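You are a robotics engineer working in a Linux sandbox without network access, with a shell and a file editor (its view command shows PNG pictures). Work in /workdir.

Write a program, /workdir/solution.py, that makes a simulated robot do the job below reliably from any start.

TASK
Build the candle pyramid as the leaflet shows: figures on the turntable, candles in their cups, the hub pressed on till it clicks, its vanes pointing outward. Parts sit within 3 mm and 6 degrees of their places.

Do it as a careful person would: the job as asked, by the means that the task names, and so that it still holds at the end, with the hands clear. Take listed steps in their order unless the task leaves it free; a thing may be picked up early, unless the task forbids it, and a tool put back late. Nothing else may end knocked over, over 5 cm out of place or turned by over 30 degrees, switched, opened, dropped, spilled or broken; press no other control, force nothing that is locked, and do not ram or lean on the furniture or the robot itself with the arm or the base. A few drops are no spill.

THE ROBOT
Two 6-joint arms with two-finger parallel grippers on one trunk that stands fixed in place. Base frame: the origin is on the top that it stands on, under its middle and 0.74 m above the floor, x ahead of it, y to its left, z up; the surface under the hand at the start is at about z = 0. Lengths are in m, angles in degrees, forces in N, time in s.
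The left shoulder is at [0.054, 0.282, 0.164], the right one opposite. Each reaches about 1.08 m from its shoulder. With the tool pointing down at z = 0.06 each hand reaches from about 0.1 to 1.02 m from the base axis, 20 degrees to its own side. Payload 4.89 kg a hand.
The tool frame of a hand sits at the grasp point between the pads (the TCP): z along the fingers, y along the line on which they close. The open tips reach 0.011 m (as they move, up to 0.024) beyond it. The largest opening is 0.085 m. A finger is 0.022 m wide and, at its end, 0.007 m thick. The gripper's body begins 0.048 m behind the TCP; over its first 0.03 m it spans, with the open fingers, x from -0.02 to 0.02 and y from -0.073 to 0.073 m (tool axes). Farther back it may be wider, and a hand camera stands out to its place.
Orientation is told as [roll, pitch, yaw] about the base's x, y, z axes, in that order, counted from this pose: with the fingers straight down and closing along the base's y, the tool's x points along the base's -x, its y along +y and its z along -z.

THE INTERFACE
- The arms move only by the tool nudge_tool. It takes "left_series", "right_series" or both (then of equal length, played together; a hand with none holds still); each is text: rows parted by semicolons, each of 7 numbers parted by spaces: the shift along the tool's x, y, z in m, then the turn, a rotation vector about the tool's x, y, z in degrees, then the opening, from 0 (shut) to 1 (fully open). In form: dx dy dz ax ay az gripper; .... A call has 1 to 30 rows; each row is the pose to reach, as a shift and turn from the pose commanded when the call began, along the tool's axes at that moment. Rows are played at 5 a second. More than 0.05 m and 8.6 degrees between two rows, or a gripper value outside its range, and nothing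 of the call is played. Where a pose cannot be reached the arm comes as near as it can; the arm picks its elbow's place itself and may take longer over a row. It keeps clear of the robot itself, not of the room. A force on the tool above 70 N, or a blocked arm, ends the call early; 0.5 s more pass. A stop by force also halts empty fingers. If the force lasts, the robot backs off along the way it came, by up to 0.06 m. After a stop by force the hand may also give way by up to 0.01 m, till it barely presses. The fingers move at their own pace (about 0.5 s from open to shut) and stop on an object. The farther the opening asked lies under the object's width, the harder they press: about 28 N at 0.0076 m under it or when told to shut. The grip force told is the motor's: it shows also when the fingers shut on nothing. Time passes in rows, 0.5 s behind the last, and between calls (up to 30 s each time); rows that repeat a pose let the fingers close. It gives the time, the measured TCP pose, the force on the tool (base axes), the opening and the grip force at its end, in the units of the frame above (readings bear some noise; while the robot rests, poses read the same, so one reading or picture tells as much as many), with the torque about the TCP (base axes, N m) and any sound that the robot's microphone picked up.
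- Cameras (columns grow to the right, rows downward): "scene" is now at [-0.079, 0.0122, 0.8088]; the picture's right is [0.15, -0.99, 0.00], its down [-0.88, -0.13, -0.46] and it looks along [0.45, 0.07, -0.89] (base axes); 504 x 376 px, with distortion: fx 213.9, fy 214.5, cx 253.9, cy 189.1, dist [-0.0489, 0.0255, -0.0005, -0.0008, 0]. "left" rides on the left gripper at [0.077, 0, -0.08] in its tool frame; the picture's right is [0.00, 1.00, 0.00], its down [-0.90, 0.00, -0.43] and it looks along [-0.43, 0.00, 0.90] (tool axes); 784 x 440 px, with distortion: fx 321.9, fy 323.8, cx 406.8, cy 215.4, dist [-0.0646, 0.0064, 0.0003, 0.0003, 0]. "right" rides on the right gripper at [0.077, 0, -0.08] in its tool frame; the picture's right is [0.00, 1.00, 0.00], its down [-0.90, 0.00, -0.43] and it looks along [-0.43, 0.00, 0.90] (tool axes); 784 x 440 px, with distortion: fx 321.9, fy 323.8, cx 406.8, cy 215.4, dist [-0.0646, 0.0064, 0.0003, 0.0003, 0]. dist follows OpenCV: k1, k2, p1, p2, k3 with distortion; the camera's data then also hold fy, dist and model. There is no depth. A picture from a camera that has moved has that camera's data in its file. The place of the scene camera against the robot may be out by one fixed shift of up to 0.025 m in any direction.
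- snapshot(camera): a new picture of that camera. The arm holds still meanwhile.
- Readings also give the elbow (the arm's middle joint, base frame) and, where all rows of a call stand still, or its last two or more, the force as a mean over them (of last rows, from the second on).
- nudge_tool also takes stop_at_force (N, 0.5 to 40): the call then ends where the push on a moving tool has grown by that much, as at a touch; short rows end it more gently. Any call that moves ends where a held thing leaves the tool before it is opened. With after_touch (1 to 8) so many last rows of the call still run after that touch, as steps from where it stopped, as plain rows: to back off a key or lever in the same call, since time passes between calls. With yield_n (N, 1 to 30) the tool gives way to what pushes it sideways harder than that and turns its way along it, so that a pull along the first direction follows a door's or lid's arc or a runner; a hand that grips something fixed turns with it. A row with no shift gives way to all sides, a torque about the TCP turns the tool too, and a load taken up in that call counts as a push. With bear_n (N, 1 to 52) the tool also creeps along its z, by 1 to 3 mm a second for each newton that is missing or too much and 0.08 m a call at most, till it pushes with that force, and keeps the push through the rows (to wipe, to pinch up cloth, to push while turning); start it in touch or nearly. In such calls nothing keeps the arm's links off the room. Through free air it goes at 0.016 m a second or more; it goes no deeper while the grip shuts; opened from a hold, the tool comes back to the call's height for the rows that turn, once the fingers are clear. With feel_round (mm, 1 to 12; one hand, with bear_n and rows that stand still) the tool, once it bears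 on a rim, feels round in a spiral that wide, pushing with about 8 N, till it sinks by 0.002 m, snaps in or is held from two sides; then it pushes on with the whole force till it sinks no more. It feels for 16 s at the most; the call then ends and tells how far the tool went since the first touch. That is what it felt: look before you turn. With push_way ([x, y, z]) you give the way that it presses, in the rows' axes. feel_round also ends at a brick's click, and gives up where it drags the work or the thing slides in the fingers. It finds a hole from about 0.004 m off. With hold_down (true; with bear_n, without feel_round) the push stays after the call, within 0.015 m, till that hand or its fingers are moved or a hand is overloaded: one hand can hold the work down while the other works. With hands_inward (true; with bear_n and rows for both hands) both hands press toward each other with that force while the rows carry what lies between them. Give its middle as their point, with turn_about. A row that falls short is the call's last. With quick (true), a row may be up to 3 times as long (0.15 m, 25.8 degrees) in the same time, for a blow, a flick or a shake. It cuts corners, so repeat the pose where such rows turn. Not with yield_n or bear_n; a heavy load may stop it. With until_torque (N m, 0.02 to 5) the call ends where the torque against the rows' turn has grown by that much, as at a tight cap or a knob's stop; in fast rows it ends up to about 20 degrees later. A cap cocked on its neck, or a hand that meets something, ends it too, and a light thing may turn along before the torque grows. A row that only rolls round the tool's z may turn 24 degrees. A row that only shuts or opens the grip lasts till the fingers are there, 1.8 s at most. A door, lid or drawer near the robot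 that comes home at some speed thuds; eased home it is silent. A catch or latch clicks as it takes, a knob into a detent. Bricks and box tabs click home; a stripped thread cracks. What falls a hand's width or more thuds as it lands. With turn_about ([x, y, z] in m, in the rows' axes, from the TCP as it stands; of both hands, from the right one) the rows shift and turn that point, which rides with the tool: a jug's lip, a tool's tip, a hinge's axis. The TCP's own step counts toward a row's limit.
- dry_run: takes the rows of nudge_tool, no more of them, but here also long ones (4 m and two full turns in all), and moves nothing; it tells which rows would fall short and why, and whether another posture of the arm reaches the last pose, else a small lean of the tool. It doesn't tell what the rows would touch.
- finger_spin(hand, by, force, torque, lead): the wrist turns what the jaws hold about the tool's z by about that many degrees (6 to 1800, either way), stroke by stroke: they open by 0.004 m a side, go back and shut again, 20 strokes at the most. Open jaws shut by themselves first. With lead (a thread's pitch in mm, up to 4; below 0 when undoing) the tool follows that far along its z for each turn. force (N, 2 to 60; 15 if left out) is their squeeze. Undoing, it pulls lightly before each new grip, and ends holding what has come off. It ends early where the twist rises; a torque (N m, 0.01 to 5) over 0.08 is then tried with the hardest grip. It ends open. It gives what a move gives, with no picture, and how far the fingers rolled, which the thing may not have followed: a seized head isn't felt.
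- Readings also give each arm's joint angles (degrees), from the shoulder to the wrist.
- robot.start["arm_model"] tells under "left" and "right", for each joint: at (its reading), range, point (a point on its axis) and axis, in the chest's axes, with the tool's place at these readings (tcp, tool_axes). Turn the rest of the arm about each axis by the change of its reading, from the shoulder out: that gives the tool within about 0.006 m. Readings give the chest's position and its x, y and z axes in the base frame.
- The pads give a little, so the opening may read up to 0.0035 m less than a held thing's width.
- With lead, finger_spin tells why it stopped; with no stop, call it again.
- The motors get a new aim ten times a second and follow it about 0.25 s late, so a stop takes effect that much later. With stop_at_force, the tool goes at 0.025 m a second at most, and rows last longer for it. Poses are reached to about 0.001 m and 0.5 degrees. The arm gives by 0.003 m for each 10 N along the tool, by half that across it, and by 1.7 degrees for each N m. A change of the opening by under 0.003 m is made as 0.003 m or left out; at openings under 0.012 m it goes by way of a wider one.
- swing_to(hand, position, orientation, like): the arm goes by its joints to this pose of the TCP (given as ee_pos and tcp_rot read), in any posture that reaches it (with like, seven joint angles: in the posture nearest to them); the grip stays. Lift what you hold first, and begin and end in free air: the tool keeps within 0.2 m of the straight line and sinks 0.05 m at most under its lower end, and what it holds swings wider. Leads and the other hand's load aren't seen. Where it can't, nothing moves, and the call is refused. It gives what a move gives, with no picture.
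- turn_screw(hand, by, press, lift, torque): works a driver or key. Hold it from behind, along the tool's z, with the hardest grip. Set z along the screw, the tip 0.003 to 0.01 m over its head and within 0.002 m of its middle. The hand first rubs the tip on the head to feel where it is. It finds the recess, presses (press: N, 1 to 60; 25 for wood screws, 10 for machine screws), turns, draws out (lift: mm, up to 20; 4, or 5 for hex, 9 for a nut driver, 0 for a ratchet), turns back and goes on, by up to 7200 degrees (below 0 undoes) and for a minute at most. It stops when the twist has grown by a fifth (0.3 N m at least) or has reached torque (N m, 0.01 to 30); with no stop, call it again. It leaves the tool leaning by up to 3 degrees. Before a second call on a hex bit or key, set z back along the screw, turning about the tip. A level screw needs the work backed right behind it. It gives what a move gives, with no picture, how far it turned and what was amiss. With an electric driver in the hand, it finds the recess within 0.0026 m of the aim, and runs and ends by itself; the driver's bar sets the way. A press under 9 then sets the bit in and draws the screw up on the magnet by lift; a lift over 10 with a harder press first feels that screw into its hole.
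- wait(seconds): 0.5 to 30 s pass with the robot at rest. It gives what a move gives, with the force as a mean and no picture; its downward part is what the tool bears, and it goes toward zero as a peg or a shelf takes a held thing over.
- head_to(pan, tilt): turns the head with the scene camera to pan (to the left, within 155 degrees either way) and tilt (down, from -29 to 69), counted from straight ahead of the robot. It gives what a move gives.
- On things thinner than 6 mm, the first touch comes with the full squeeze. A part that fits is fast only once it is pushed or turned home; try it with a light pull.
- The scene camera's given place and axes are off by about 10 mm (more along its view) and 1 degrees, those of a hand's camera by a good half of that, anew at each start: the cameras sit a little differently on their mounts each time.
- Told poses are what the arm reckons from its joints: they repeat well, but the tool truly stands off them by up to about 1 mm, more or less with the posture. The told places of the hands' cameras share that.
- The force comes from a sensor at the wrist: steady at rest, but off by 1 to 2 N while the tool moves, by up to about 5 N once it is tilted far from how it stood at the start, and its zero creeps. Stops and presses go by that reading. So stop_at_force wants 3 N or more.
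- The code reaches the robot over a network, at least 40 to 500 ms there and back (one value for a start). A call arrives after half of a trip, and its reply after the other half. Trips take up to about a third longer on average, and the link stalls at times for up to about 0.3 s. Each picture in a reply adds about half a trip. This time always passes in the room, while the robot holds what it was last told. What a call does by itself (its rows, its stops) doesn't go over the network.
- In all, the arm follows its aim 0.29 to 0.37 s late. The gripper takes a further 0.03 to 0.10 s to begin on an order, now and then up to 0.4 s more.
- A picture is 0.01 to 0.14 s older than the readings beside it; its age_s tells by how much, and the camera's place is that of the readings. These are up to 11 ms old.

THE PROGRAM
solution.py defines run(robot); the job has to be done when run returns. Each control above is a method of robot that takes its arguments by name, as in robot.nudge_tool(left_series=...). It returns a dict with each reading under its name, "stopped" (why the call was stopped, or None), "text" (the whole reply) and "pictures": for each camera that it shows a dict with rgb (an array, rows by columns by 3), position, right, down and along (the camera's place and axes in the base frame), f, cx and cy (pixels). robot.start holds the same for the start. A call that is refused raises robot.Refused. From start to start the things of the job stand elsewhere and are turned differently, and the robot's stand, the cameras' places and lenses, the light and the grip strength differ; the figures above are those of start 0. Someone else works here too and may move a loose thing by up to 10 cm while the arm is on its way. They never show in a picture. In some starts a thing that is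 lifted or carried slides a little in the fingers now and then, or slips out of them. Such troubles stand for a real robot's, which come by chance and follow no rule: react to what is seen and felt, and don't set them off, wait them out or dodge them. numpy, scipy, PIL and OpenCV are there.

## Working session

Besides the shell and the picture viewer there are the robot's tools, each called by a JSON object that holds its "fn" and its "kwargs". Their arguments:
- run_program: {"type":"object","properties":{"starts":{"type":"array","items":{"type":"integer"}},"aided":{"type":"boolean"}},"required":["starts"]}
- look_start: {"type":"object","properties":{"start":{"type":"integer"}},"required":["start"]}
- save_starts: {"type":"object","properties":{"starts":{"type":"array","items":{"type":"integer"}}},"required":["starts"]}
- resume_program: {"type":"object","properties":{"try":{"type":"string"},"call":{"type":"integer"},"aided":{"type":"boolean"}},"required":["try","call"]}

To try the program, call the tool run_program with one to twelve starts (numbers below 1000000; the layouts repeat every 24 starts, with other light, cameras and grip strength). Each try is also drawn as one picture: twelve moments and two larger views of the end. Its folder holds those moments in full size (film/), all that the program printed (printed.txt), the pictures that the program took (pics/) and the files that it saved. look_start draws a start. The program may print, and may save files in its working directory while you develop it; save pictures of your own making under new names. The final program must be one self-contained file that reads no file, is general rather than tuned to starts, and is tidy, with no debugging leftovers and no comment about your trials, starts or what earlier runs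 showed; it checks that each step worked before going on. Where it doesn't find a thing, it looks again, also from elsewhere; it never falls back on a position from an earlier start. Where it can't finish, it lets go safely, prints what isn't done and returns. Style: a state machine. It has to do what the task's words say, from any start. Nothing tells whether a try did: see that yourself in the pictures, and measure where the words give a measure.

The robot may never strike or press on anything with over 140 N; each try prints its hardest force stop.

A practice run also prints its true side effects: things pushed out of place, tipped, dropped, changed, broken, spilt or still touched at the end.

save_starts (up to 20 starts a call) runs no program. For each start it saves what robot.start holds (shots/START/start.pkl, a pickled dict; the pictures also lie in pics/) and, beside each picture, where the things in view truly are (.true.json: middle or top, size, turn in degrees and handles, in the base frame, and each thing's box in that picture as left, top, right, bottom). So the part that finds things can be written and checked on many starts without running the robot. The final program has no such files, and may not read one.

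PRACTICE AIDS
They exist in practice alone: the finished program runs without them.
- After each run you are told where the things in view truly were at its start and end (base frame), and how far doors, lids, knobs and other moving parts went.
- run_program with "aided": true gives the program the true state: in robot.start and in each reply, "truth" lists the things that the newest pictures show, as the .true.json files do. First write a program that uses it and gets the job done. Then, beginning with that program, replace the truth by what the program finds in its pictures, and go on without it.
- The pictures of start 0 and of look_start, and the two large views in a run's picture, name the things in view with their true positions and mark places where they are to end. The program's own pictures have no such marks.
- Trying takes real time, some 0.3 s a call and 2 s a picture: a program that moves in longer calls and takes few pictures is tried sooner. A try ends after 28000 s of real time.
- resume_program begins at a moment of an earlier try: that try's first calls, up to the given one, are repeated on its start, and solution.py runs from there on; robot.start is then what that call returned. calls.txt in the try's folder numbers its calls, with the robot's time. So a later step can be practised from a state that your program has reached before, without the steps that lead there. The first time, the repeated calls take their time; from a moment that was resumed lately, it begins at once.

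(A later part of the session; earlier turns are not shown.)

{"fn": "run_program", "kwargs": {"starts": [14,5,7,9,13,20], "aided": true}}

```text
start 14: the program ran to its end; ended at 125 s after 67 calls; force stops 0; side effects: none; picture: runs/010_start14/film.png
truly, at the start (base frame, m): pyramid base middle [0.262, 0.016, 0.017], turned 90.0 degrees; turntable middle [0.167, 0.24, 0.093], turned 48.0 degrees; turned fir middle [0.44, 0.277, 0.028], turned -141.0 degrees; snowman middle [0.464, 0.505, 0.023], turned -137.0 degrees; turned post middle [0.35, 0.423, 0.093], turned -85.0 degrees; turned post middle [0.354, 0.377, 0.093], turned -85.0 degrees; small candle middle [0.357, 0.332, 0.044], turned -85.0 degrees; small candle middle [0.361, 0.286, 0.044], turned -85.0 degrees; small candle middle [0.365, 0.24, 0.044], turned -85.0 degrees; small candle middle [0.368, 0.194, 0.044], turned -85.0 degrees; crossbar middle [0.596, -0.329, 0.006], turned 92.0 degrees; fan vane middle [0.285, -0.14, 0.018], turned -6.0 degrees; fan vane middle [0.279, -0.202, 0.018], turned -6.0 degrees; fan vane middle [0.272, -0.263, 0.018], turned -6.0 degrees; fan vane middle [0.488, -0.051, 0.018], turned -15.0 degrees; fan vane middle [0.472, -0.111, 0.018], turned -15.0 degrees
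truly, at the end (base frame, m): pyramid base middle [0.262, 0.016, 0.017], turned 90.0 degrees; turntable middle [0.153, 0.211, 0.093], turned 70.0 degrees; turned fir middle [0.44, 0.277, 0.028], turned -141.0 degrees; snowman middle [0.391, 0.528, 0.023], turned -136.0 degrees; turned post middle [0.35, 0.423, 0.093], turned -85.0 degrees; turned post middle [0.354, 0.377, 0.093], turned -85.0 degrees; small candle middle [0.357, 0.332, 0.044], turned -85.0 degrees; small candle middle [0.361, 0.286, 0.044], turned -85.0 degrees; small candle middle [0.365, 0.24, 0.044], turned -85.0 degrees; small candle middle [0.368, 0.194, 0.044], turned -85.0 degrees; crossbar middle [0.596, -0.329, 0.006], turned 92.0 degrees; fan vane middle [0.285, -0.14, 0.018], turned -6.0 degrees; fan vane middle [0.279, -0.202, 0.018], turned -6.0 degrees; fan vane middle [0.272, -0.263, 0.018], turned -6.0 degrees; fan vane middle [0.488, -0.051, 0.018], turned -15.0 degrees; fan vane middle [0.472, -0.111, 0.018], turned -15.0 degrees
turned fir 61.2 [0.4398, 0.2765, 0.0304] [0.0, 0.0, -90.2] [0.0, -0.4, 0.2] [-0.07, -0.06, 0.38] [0.04, 0.01, 0.01] 0.0278 39.3 None {}
snowman 97.1 [0.4638, 0.5051, 0.0306] [0.0, -0.1, 60.0] [0.3, -0.4, 0.1] [0.03, -0.28, 0.1] [0.03, 0.04, 0.02] 0.0 29.8 None {}

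start 5: the program ran to its end; ended at 45 s after 29 calls; force stops 0; side effects: none; picture: runs/010_start5/film.png
truly, at the start (base frame, m): pyramid base middle [0.224, -0.083, 0.017], turned -92.0 degrees; turntable middle [0.238, 0.229, 0.1], turned 124.0 degrees; turned fir middle [0.319, 0.402, 0.028], turned -33.0 degrees; snowman middle [0.22, 0.363, 0.023], turned -62.0 degrees; turned post middle [0.397, 0.226, 0.093], turned -85.0 degrees; turned post middle [0.401, 0.18, 0.093], turned -85.0 degrees; small candle middle [0.405, 0.134, 0.044], turned -85.0 degrees; small candle middle [0.409, 0.088, 0.044], turned -85.0 degrees; small candle middle [0.413, 0.043, 0.044], turned -85.0 degrees; small candle middle [0.417, -0.003, 0.044], turned -85.0 degrees; crossbar middle [0.452, -0.505, 0.006], turned 94.0 degrees; fan vane middle [0.29, -0.222, 0.018], turned 0.0 degrees; fan vane middle [0.29, -0.284, 0.018], turned 0.0 degrees; fan vane middle [0.29, -0.347, 0.018], turned 0.0 degrees; fan vane middle [0.51, -0.201, 0.018], turned -14.0 degrees; fan vane middle [0.496, -0.261, 0.018], turned -14.0 degrees
truly, at the end (base frame, m): pyramid base middle [0.224, -0.083, 0.017], turned -92.0 degrees; turntable middle [0.238, 0.229, 0.1], turned 124.0 degrees; turned fir middle [0.319, 0.402, 0.028], turned -33.0 degrees; snowman middle [0.22, 0.363, 0.023], turned -62.0 degrees; turned post middle [0.397, 0.226, 0.093], turned -85.0 degrees; turned post middle [0.401, 0.18, 0.093], turned -85.0 degrees; small candle middle [0.405, 0.134, 0.044], turned -85.0 degrees; small candle middle [0.409, 0.088, 0.044], turned -85.0 degrees; small candle middle [0.413, 0.043, 0.044], turned -85.0 degrees; small candle middle [0.417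, -0.003, 0.044], turned -85.0 degrees; crossbar middle [0.452, -0.505, 0.006], turned 94.0 degrees; fan vane middle [0.29, -0.222, 0.018], turned 0.0 degrees; fan vane middle [0.29, -0.284, 0.018], turned 0.0 degrees; fan vane middle [0.29, -0.347, 0.018], turned 0.0 degrees; fan vane middle [0.51, -0.201, 0.018], turned -14.0 degrees; fan vane middle [0.496, -0.261, 0.018], turned -14.0 degrees
STOP stopped in row 10 (left hand): the arm was blocked; the commanded pose is now the measured one [0.24207018 0.01948106 0.328966  ] [0.2558 0.1636 0.3753]
 40.5 [0.2558, 0.1636, 0.3753] [-0.1, 2.9, 8.9] [0.2, -0.1, 0.3] None [0.02, 0.03, -0.01] 0.0852 0.0 stopped in row 10 (left hand): the arm was blocked; the commanded pose is now the measured one {'the left forearm leant on something, up to 29 N': '', 'stops so far': 1, 'stopped in row 10 (left hand)': 'the arm was blocked; the commanded pose is now the measured one'}
STOP stopped in row 2 (left hand): the arm was blocked; the commanded pose is now the measured one [ 0.27279121 -0.07439679  0.2619828 ] [0.2572 0.1619 0.3749]
 41.7 [0.2572, 0.1619, 0.3749] [-0.1, 2.9, 7.9] [0.2, 0.0, 0.6] None [0.0, 0.01, 0.0] 0.0852 0.1 stopped in row 2 (left hand): the arm was blocked; the commanded pose is now the measured one {'the left forearm leant on something, up to 49 N': '', 'hardest press of base, trunk or arm so far': '35 N', 'stops so far': 2, 'stopped in row 2 (left hand)': 'the arm was blocked; the commanded pose is now the measured one'}
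STOP stopped in row 2 (left hand): the arm was blocked (forearm on something outside); the commanded pose is now the measured one [0.19988067 0.05378752 0.24624707] [0.2576 0.1616 0.3738]
 43.0 [0.2576, 0.1616, 0.3738] [-0.1, 2.8, 7.2] [0.6, 0.1, 1.0] None [0.0, 0.06, 0.01] 0.0852 0.2 stopped in row 2 (left hand): the arm was blocked (forearm on something outside); the commanded pose is now the measured one {'the left forearm leant on something, up to 58 N': '', 'hardest press of base, trunk or arm so far': '53 N', 'stops so far': 3, 'stopped in row 2 (left hand)': 'the arm was blocked (forearm on something outside); the commanded pose is now the measured one'}
STOP stopped in row 2 (left hand): the arm was blocked (forearm on something outside); the commanded pose is now the measured one [ 0.23635771 -0.07850216  0.25694779] [0.2581 0.1585 0.3726]
 44.4 [0.2581, 0.1585, 0.3726] [0.0, 2.9, 7.5] [0.7, -0.3, 0.4] None [0.04, 0.09, 0.0] 0.0852 0.1 stopped in row 2 (left hand): the arm was blocked (forearm on something outside); the commanded pose is now the measured one {'the left forearm leant on something, up to 46 N': '', 'hardest press of base, trunk or arm so far': '53 N', 'stops so far': 4, 'stopped in row 2 (left hand)': 'the arm was blocked (forearm on something outside); the commanded pose is now the measured one'}

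start 7: the program ran to its end; ended at 51 s after 29 calls; force stops 0; side effects: none; picture: runs/010_start7/film.png
truly, at the start (base frame, m): pyramid base middle [0.341, 0.04, 0.017], turned 176.0 degrees; turntable middle [0.157, 0.297, 0.093], turned 104.0 degrees; turned fir middle [0.348, 0.334, 0.028], turned 100.0 degrees; snowman middle [0.269, 0.459, 0.023], turned 112.0 degrees; turned post middle [0.416, 0.44, 0.093], turned -88.0 degrees; turned post middle [0.417, 0.394, 0.093], turned -88.0 degrees; small candle middle [0.419, 0.348, 0.044], turned -88.0 degrees; small candle middle [0.42, 0.302, 0.044], turned -88.0 degrees; small candle middle [0.422, 0.256, 0.044], turned -88.0 degrees; small candle middle [0.423, 0.21, 0.044], turned -88.0 degrees; crossbar middle [0.33, -0.393, 0.006], turned -154.0 degrees; fan vane middle [0.297, -0.136, 0.018], turned -1.0 degrees; fan vane middle [0.297, -0.198, 0.018], turned -1.0 degrees; fan vane middle [0.297, -0.26, 0.018], turned 0.0 degrees; fan vane middle [0.545, -0.056, 0.018], turned 0.0 degrees; fan vane middle [0.545, -0.118, 0.018], turned 0.0 degrees
truly, at the end (base frame, m): pyramid base middle [0.341, 0.04, 0.017], turned 176.0 degrees; turntable middle [0.159, 0.312, 0.093], turned 104.0 degrees; turned fir middle [0.348, 0.334, 0.028], turned 100.0 degrees; snowman middle [0.269, 0.459, 0.023], turned 112.0 degrees; turned post middle [0.416, 0.44, 0.093], turned -88.0 degrees; turned post middle [0.417, 0.394, 0.093], turned -88.0 degrees; small candle middle [0.419, 0.348, 0.044], turned -88.0 degrees; small candle middle [0.422, 0.256, 0.044], turned -88.0 degrees; small candle middle [0.423, 0.21, 0.044], turned -88.0 degrees; crossbar middle [0.33, -0.393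, 0.006], turned -154.0 degrees; fan vane middle [0.297, -0.136, 0.018], turned -1.0 degrees; fan vane middle [0.297, -0.198, 0.018], turned -1.0 degrees; fan vane middle [0.297, -0.26, 0.018], turned 0.0 degrees; fan vane middle [0.545, -0.056, 0.018], turned 0.0 degrees; fan vane middle [0.545, -0.118, 0.018], turned 0.0 degrees; fan vane middle [0.545, -0.18, 0.018], turned 0.0 degrees

start 9: the program ran to its end; ended at 58 s after 29 calls; force stops 0; side effects: none; picture: runs/010_start9/film.png
truly, at the start (base frame, m): pyramid base middle [0.314, -0.073, 0.017], turned -98.0 degrees; turntable middle [0.271, 0.403, 0.1], turned -66.0 degrees; snowman middle [0.456, 0.17, 0.023], turned -178.0 degrees; turned post middle [0.398, 0.346, 0.093], turned -90.0 degrees; turned post middle [0.398, 0.3, 0.093], turned -90.0 degrees; small candle middle [0.398, 0.254, 0.044], turned -90.0 degrees; small candle middle [0.397, 0.208, 0.044], turned -90.0 degrees; small candle middle [0.397, 0.162, 0.044], turned -90.0 degrees; small candle middle [0.396, 0.116, 0.044], turned -90.0 degrees; crossbar middle [0.343, -0.53, 0.006], turned 31.0 degrees; fan vane middle [0.29, -0.222, 0.018], turned 0.0 degrees; fan vane middle [0.29, -0.284, 0.018], turned 0.0 degrees; fan vane middle [0.29, -0.347, 0.018], turned 0.0 degrees; fan vane middle [0.508, -0.253, 0.018], turned -17.0 degrees; fan vane middle [0.49, -0.313, 0.018], turned -17.0 degrees; fan vane middle [0.473, -0.372, 0.018], turned -17.0 degrees
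truly, at the end (base frame, m): pyramid base middle [0.314, -0.073, 0.017], turned -98.0 degrees; turntable middle [0.271, 0.403, 0.1], turned -66.0 degrees; turned fir middle [0.128, 0.228, 0.028], turned 59.0 degrees; snowman middle [0.456, 0.17, 0.023], turned -178.0 degrees; turned post middle [0.398, 0.346, 0.093], turned -90.0 degrees; turned post middle [0.398, 0.3, 0.093], turned -90.0 degrees; small candle middle [0.398, 0.254, 0.044], turned -90.0 degrees; small candle middle [0.397, 0.208, 0.044], turned -90.0 degrees; small candle middle [0.396, 0.116, 0.044], turned -90.0 degrees; crossbar middle [0.343, -0.53, 0.006], turned 31.0 degrees; fan vane middle [0.29, -0.222, 0.018], turned 0.0 degrees; fan vane middle [0.29, -0.284, 0.018], turned 0.0 degrees; fan vane middle [0.29, -0.347, 0.018], turned 0.0 degrees; fan vane middle [0.508, -0.253, 0.018], turned -17.0 degrees; fan vane middle [0.49, -0.313, 0.018], turned -17.0 degrees; fan vane middle [0.473, -0.372, 0.018], turned -17.0 degrees

start 13: the program ran to its end; ended at 53 s after 29 calls; force stops 0; side effects: none; picture: runs/010_start13/film.png
truly, at the start (base frame, m): pyramid base middle [0.335, 0.022, 0.017], turned -85.0 degrees; turntable middle [0.051, 0.18, 0.093], turned -97.0 degrees; turned fir middle [0.461, 0.169, 0.028], turned -164.0 degrees; snowman middle [0.166, 0.335, 0.023], turned 124.0 degrees; turned post middle [0.38, 0.412, 0.093], turned -97.0 degrees; turned post middle [0.374, 0.367, 0.093], turned -97.0 degrees; small candle middle [0.369, 0.321, 0.044], turned -97.0 degrees; small candle middle [0.363, 0.275, 0.044], turned -97.0 degrees; small candle middle [0.358, 0.23, 0.044], turned -97.0 degrees; small candle middle [0.353, 0.184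, 0.044], turned -97.0 degrees; crossbar middle [0.456, -0.317, 0.006], turned -1.0 degrees; fan vane middle [0.29, -0.123, 0.018], turned 0.0 degrees; fan vane middle [0.29, -0.185, 0.018], turned 0.0 degrees; fan vane middle [0.29, -0.247, 0.018], turned 0.0 degrees; fan vane middle [0.475, -0.121, 0.018], turned 1.0 degrees; fan vane middle [0.477, -0.183, 0.018], turned 1.0 degrees
truly, at the end (base frame, m): pyramid base middle [0.335, 0.022, 0.017], turned -85.0 degrees; turntable middle [0.051, 0.18, 0.093], turned -97.0 degrees; turned fir middle [0.461, 0.169, 0.028], turned -164.0 degrees; snowman middle [0.166, 0.335, 0.023], turned 124.0 degrees; turned post middle [0.38, 0.412, 0.093], turned -97.0 degrees; turned post middle [0.374, 0.367, 0.093], turned -97.0 degrees; small candle middle [0.369, 0.321, 0.044], turned -97.0 degrees; small candle middle [0.363, 0.275, 0.044], turned -97.0 degrees; small candle middle [0.358, 0.23, 0.044], turned -97.0 degrees; small candle middle [0.353, 0.184, 0.044], turned -97.0 degrees; crossbar middle [0.456, -0.317, 0.006], turned -1.0 degrees; fan vane middle [0.29, -0.123, 0.018], turned 0.0 degrees; fan vane middle [0.29, -0.185, 0.018], turned 0.0 degrees; fan vane middle [0.29, -0.247, 0.018], turned 0.0 degrees; fan vane middle [0.475, -0.121, 0.018], turned 1.0 degrees; fan vane middle [0.477, -0.183, 0.018], turned 1.0 degrees

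start 20: the program ran to its end; ended at 42 s after 29 calls; force stops 0; side effects: none; picture: runs/010_start20/film.png
truly, at the start (base frame, m): pyramid base middle [0.204, -0.082, 0.017], turned -91.0 degrees; turntable middle [0.085, 0.175, 0.1], turned -18.0 degrees; snowman middle [0.179, 0.108, 0.023], turned 88.0 degrees; turned post middle [0.463, 0.267, 0.093], turned -101.0 degrees; turned post middle [0.454, 0.222, 0.093], turned -101.0 degrees; small candle middle [0.446, 0.177, 0.044], turned -101.0 degrees; small candle middle [0.437, 0.132, 0.044], turned -101.0 degrees; small candle middle [0.428, 0.086, 0.044], turned -101.0 degrees; small candle middle [0.42, 0.041, 0.044], turned -101.0 degrees; crossbar middle [0.314, -0.546, 0.006], turned -3.0 degrees; fan vane middle [0.252, -0.235, 0.018], turned -12.0 degrees; fan vane middle [0.239, -0.296, 0.018], turned -12.0 degrees; fan vane middle [0.226, -0.357, 0.018], turned -12.0 degrees; fan vane middle [0.438, -0.236, 0.018], turned 12.0 degrees; fan vane middle [0.451, -0.296, 0.018], turned 12.0 degrees; fan vane middle [0.464, -0.357, 0.018], turned 12.0 degrees
truly, at the end (base frame, m): pyramid base middle [0.204, -0.082, 0.017], turned -91.0 degrees; turntable middle [0.085, 0.175, 0.1], turned -18.0 degrees; turned fir middle [0.209, 0.419, 0.028], turned 38.0 degrees; snowman middle [0.179, 0.108, 0.023], turned 88.0 degrees; turned post middle [0.463, 0.267, 0.093], turned -101.0 degrees; turned post middle [0.454, 0.222, 0.093], turned -101.0 degrees; small candle middle [0.446, 0.177, 0.044], turned -101.0 degrees; small candle middle [0.437, 0.132, 0.044], turned -101.0 degrees; small candle middle [0.428, 0.086, 0.044], turned -101.0 degrees; small candle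 middle [0.42, 0.041, 0.044], turned -101.0 degrees; crossbar middle [0.314, -0.546, 0.006], turned -3.0 degrees; fan vane middle [0.252, -0.235, 0.018], turned -12.0 degrees; fan vane middle [0.239, -0.296, 0.018], turned -12.0 degrees; fan vane middle [0.226, -0.357, 0.018], turned -12.0 degrees; fan vane middle [0.438, -0.236, 0.018], turned 12.0 degrees; fan vane middle [0.451, -0.296, 0.018], turned 12.0 degrees
s now the measured one [0.22207018 0.02048106 0.328966  ] [0.2495 0.1711 0.3782]
 38.5 [0.2495, 0.1711, 0.3782] [0.2, 3.4, 14.9] [-0.5, 0.2, 0.1] None [-0.03, -0.08, 0.02] 0.0851 0.1 stopped in row 9 (left hand): the arm was blocked (forearm on something outside); the commanded pose is now the measured one {'the left forearm leant on something, up to 50 N': '', 'hardest press of base, trunk or arm so far': '33 N', 'stops so far': 1, 'stopped in row 9 (left hand)': 'the arm was blocked (forearm on something outside); the commanded pose is now the measured one'}
STOP stopped in row 2 (left hand): the arm was blocked; the commanded pose is now the measured one [ 0.25279121 -0.07339679  0.2619828 ] [0.2508 0.1689 0.3773]
 39.7 [0.2508, 0.1689, 0.3773] [0.1, 3.4, 12.9] [-0.1, 0.7, 0.4] None [-0.1, -0.02, 0.02] 0.0851 0.1 stopped in row 2 (left hand): the arm was blocked; the commanded pose is now the measured one {'the left forearm leant on something, up to 50 N': '', 'hardest press of base, trunk or arm so far': '49 N', 'stops so far': 2, 'stopped in row 2 (left hand)': 'the arm was blocked; the commanded pose is now the measured one'}
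STOP stopped in row 2 (left hand): the arm was blocked (forearm on something outside); the commanded pose is now the measured one [0.19170056 0.07380626 0.26808923] [0.2513 0.1683 0.3756]
 41.0 [0.2513, 0.1683, 0.3756] [0.2, 3.5, 16.2] [-0.2, 1.1, 0.7] None [-0.16, -0.02, 0.04] 0.0851 0.1 stopped in row 2 (left hand): the arm was blocked (forearm on something outside); the commanded pose is now the measured one {'the left forearm leant on something, up to 53 N': '', 'hardest press of base, trunk or arm so far': '52 N', 'stops so far': 3, 'stopped in row 2 (left hand)': 'the arm was blocked (forearm on something outside); the commanded pose is now the measured one'}
STOP stopped in row 2 (left hand): the arm was blocked (forearm on something outside); the commanded pose is now the measured one [ 0.21635771 -0.07750216  0.25694779] [0.2527 0.161  0.3723]
 42.1 [0.2527, 0.161, 0.3723] [0.0, 4.1, 16.4] [-0.8, 1.1, 0.4] None [-0.15, -0.12, 0.02] 0.0851 0.0 stopped in row 2 (left hand): the arm was blocked (forearm on something outside); the commanded pose is now the measured one {'the left forearm leant on something, up to 67 N': '', 'hardest press of base, trunk or arm so far': '52 N', 'stops so far': 4, 'stopped in row 2 (left hand)': 'the arm was blocked (forearm on something outside); the commanded pose is now the measured one'}
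```

```bash
cd /workdir && ls -la && ls src runs && cat src/a_geometry.py src/d_kinematics.py
```

```text
total 88
drwxr-xr-x  9 agent agent 4096 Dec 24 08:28 .
drwxr-xr-x 22 root  root  4096 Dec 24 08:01 ..
drwxr-xr-x  2 agent agent 4096 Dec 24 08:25 __pycache__
-rw-r--r--  1 agent agent  344 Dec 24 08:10 cal0.npy
-rw-r--r--  1 agent agent 2294 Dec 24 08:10 cal0.py
-rw-r--r--  1 agent agent 3130 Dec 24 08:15 devlib.py
-rw-r--r--  1 agent agent 8159 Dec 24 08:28 kin.py
-rw-r--r--  1 agent agent 1010 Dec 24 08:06 mont.py
drwxr-xr-x  2 agent agent 4096 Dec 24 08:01 pics
-rw-r--r--  1 agent agent  891 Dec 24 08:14 pm.py
drwxr-xr-x 15 agent agent 4096 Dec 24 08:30 runs
drwxr-xr-x 26 agent agent 4096 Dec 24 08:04 shots
-rw-r--r--  1 agent agent 1655 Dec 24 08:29 solution.py
drwxr-xr-x  2 agent agent 4096 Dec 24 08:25 src
drwxr-xr-x  3 agent agent 4096 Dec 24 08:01 start0
-rw-r--r--  1 agent agent  689 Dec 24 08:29 t.py
-rw-r--r--  1 agent agent 2499 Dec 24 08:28 t2.py
drwxr-xr-x  2 agent agent 4096 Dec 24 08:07 v
-rw-r--r--  1 agent agent 4158 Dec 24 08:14 vis0.py
runs:
003_start0
004_start0
005_start0
006_start0
007_start0
008_start0
009_start0
010_start13
010_start14
010_start20
010_start5
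010_start7
010_start9

src:
a_geometry.py
d_kinematics.py
"""Builds the candle pyramid in the order of its leaflet.

The hand cameras are calibrated on the base's sockets. Parts are found by fitting
their outlines to the pictures. One hand carries a part while the other watches it
from the side; the part is lined up in both views, lowered by touch and checked.
Lengths are in metres unless a table says millimetres; poses are 4 x 4 matrices.
"""
import itertools

import cv2
import numpy as np
from scipy.spatial.transform import Rotation

MM = 0.001
UP = np.array([0.0, 0.0, 1.0])


# ---------------------------------------------------------------- poses

def shift(x=0.0, y=0.0, z=0.0):
    pose = np.eye(4)
    pose[:3, 3] = x, y, z
    return pose


def turn(axis, degrees):
    pose = np.eye(4)
    i, j = {"x": (1, 2), "y": (2, 0), "z": (0, 1)}[axis]
    c, s = np.cos(np.radians(degrees)), np.sin(np.radians(degrees))
    pose[i, i], pose[i, j], pose[j, i], pose[j, j] = c, -s, s, c
    return pose


def inverse(pose):
    return np.linalg.inv(pose)


def apply(pose, points):
    """Points (n, 3) carried by one pose or by a stack of poses."""
    return points @ np.swapaxes(pose[..., :3, :3], -1, -2) + pose[..., None, :3, 3]


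def point(pose, local):
    return pose[:3, :3] @ local + pose[:3, 3]


def length(vectors):
    return np.sqrt(np.einsum("...i,...i", vectors, vectors))


def unit(vectors):
    return vectors / (length(vectors)[..., None] + 1e-12)


def motion(step, pivot):
    """The motion(s) that turn about a pivot by step[3:] (radians) and shift by step[:3]."""
    step = np.asarray(step, float)
    rotation = Rotation.from_rotvec(step[..., 3:]).as_matrix()
    result = np.zeros(step.shape[:-1] + (4, 4))
    result[..., :3, :3] = rotation
    result[..., :3, 3] = step[..., :3] + pivot - rotation @ pivot
    result[..., 3, 3] = 1.0
    return result


def difference(start, end, local=np.zeros(3)):
    """The step that takes a point of one pose, and its axes, to the other pose."""
    rotation = Rotation.from_matrix(end[:3, :3] @ start[:3, :3].T).as_rotvec()
    return np.r_[point(end, local) - point(start, local), rotation]


def line(start, end, shares):
    """Poses at these shares of the straight way between two poses."""
    return motion(np.outer(shares, difference(start, end)), start[:3, 3]) @ start


def angle_between(a, b):
    return np.degrees(np.arccos(np.clip(np.sum(unit(a) * unit(b), -1), -1.0, 1.0)))


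def heading(pose):
    return np.degrees(np.arctan2(pose[1, 0], pose[0, 0]))


def aligned(pose, goal):
    """The goal's place and z axis, reached from a pose by the least turn."""
    axis = unit(np.cross(pose[:3, 2], goal[:3, 2]))
    swing = axis * np.radians(angle_between(pose[:3, 2], goal[:3, 2]))
    return motion(np.r_[goal[:3, 3] - pose[:3, 3], swing], pose[:3, 3]) @ pose


def spread(reach, step):
    count = int(round(reach / step))
    return np.arange(-count, count + 1) * step


TOOL_DOWN = np.diag([-1.0, 1.0, -1.0, 1.0])
CAMERA_IN_TOOL = shift(0.077, 0.0, -0.08) @ turn("y", -25.5) @ turn("z", 90)


def tool_pose(place, yaw=0.0, pitch=0.0):
    return shift(*place) @ turn("z", yaw) @ turn("y", pitch) @ TOOL_DOWN


def viewing_pose(target, distance, yaw, pitch):
    """The tool pose whose camera has the target in its middle."""
    pose = tool_pose(target, yaw, pitch)
    pose[:3, 3] -= pose[:3, :3] @ point(CAMERA_IN_TOOL, UP * distance)
    return pose


# ---------------------------------------------------------------- kinematics

class Linkage:
    """One arm in its elbow-up posture. The left one is worked out as the right one's mirror image."""

    def __init__(self, model, chest):
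        used = [i for i, axis in enumerate(model["axis"]) if any(axis)]
        pivots = np.array(model["point"])[used] + chest
        axes = unit(np.array(model["axis"])[used])
        across = axes[1]
        links = np.diff(pivots, axis=0)
        flat = length(links - np.outer(links @ across, across))
        self.mirror = np.array([1.0, -np.sign(pivots[0, 1]), 1.0])
        self.foot = pivots[0] * self.mirror
        self.upper, self.fore = flat[1], flat[2]
        self.wrist = abs(links[4] @ axes[4])
        self.offsets = np.abs((pivots - pivots[0]) @ across)
        self.hand = abs((np.array(model["tcp"]) + chest - pivots[4]) @ axes[5])
        self.limits = np.radians(np.array(model["range"])[used] + [5.0, -5.0])
        self.limits[2, 0] = np.radians(20.0)
        self.limits[4] = np.radians([20.0, 160.0])

    @staticmethod
    def _axes(pan):
        zero = np.zeros_like(pan)
        return np.stack([np.cos(pan), np.sin(pan), zero], -1), np.stack([-np.sin(pan), np.cos(pan), zero], -1)

    def joints(self, poses):
        """Joint angles for a stack of tool poses, and which of the poses are in reach."""
        x, z, place = (poses[:, :3, k] * self.mirror for k in (0, 2, 3))
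        centre = place - self.hand * z - self.foot
        sine = self.offsets[5] / np.maximum(length(centre[:, :2]), 1e-6)
        pan = np.arctan2(centre[:, 1], centre[:, 0]) - np.arcsin(np.minimum(sine, 1.0))
        ahead, across = self._axes(pan)
        lean = np.sum(z * across, 1)
        normal = unit(across * lean[:, None] - z)
        out = np.cross(across, normal)
        dip = np.arctan2(np.sum(normal * ahead, 1), normal[:, 2])
        knuckle = centre - self.wrist * out
        far, high = np.sum(knuckle * ahead, 1), knuckle[:, 2]
        cosine = (far ** 2 + high ** 2 - self.upper ** 2 - self.fore ** 2) / (2 * self.upper * self.fore)
        elbow = np.arccos(np.clip(cosine, -1.0, 1.0))
        lift = np.arctan2(far, high) - np.arctan2(self.fore * np.sin(elbow), self.upper + self.fore * np.cos(elbow))
        roll = np.arctan2(np.sum(x * np.cross(out, z), 1), -np.sum(x * out, 1))
        angles = np.stack([pan, lift, elbow, lift + elbow - dip, np.arccos(np.clip(lean, -1.0, 1.0)), roll], 1)
        within = (angles > self.limits[:, 0]) & (angles < self.limits[:, 1])
        return angles, within.all(1) & (sine < 0.8)

    def _chain(self, angles):
        pan, lift, elbow, nod = angles.T[:4, :, None]
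        ahead, across = self._axes(pan[:, 0])
        bend = self.foot + self.upper * (ahead * np.sin(lift) + UP * np.cos(lift))
        knuckle = bend + self.fore * (ahead * np.sin(lift + elbow) + UP * np.cos(lift + elbow))
        dip = lift + elbow - nod
        return across, ahead * np.cos(dip) - UP * np.sin(dip), bend, knuckle

    def poses(self, angles):
        across, out, _, knuckle = self._chain(angles)
        swing, roll = angles.T[4:, :, None]
        z = across * np.cos(swing) - np.cross(out, across) * np.sin(swing)
        x = np.cross(out, z) * np.sin(roll) - out * np.cos(roll)
        place = knuckle + self.offsets[5] * across + self.wrist * out + self.hand * z
        x, z, place = x * self.mirror, z * self.mirror, place * self.mirror
        poses = np.tile(np.eye(4), (len(angles), 1, 1))
        poses[:, :3] = np.stack([x, np.cross(z, x), z, place], -1)
        return poses

    def capsules(self, angles):
        """(ends, other ends, radius) of the foot, shoulder, upper arm, elbow, forearm and two wrist links."""
        across, out, bend, knuckle = self._chain(angles)
        foot = np.broadcast_to(self.foot, bend.shape)
        upper, wrist = self.offsets[1] * across, knuckle + self.offsets[5] * across
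        links = [(foot - 0.15 * UP, foot + 0.02 * UP, 0.062),
                 (foot + 0.038 * across, foot + 0.158 * across, 0.06),
                 (foot + upper, bend + upper, 0.05),
                 (bend + 0.027 * across, bend + 0.147 * across, 0.058),
                 (bend, knuckle, 0.042),
                 (knuckle - 0.013 * across, wrist, 0.04),
                 (wrist - 0.01 * out, wrist + 0.11 * out, 0.04)]
        return [(a * self.mirror, b * self.mirror, radius) for a, b, radius in links]


def capsule_distance(points, a, b, radius):
    """Distances of points (k, n, 3) from one capsule, or from k capsules."""
    offset, axis = points - a[..., None, :], (b - a)[..., None, :]
    share = np.clip(np.sum(offset * axis, -1) / np.sum(axis * axis, -1), 0.0, 1.0)
    return length(offset - share[..., None] * axis) - radius
```

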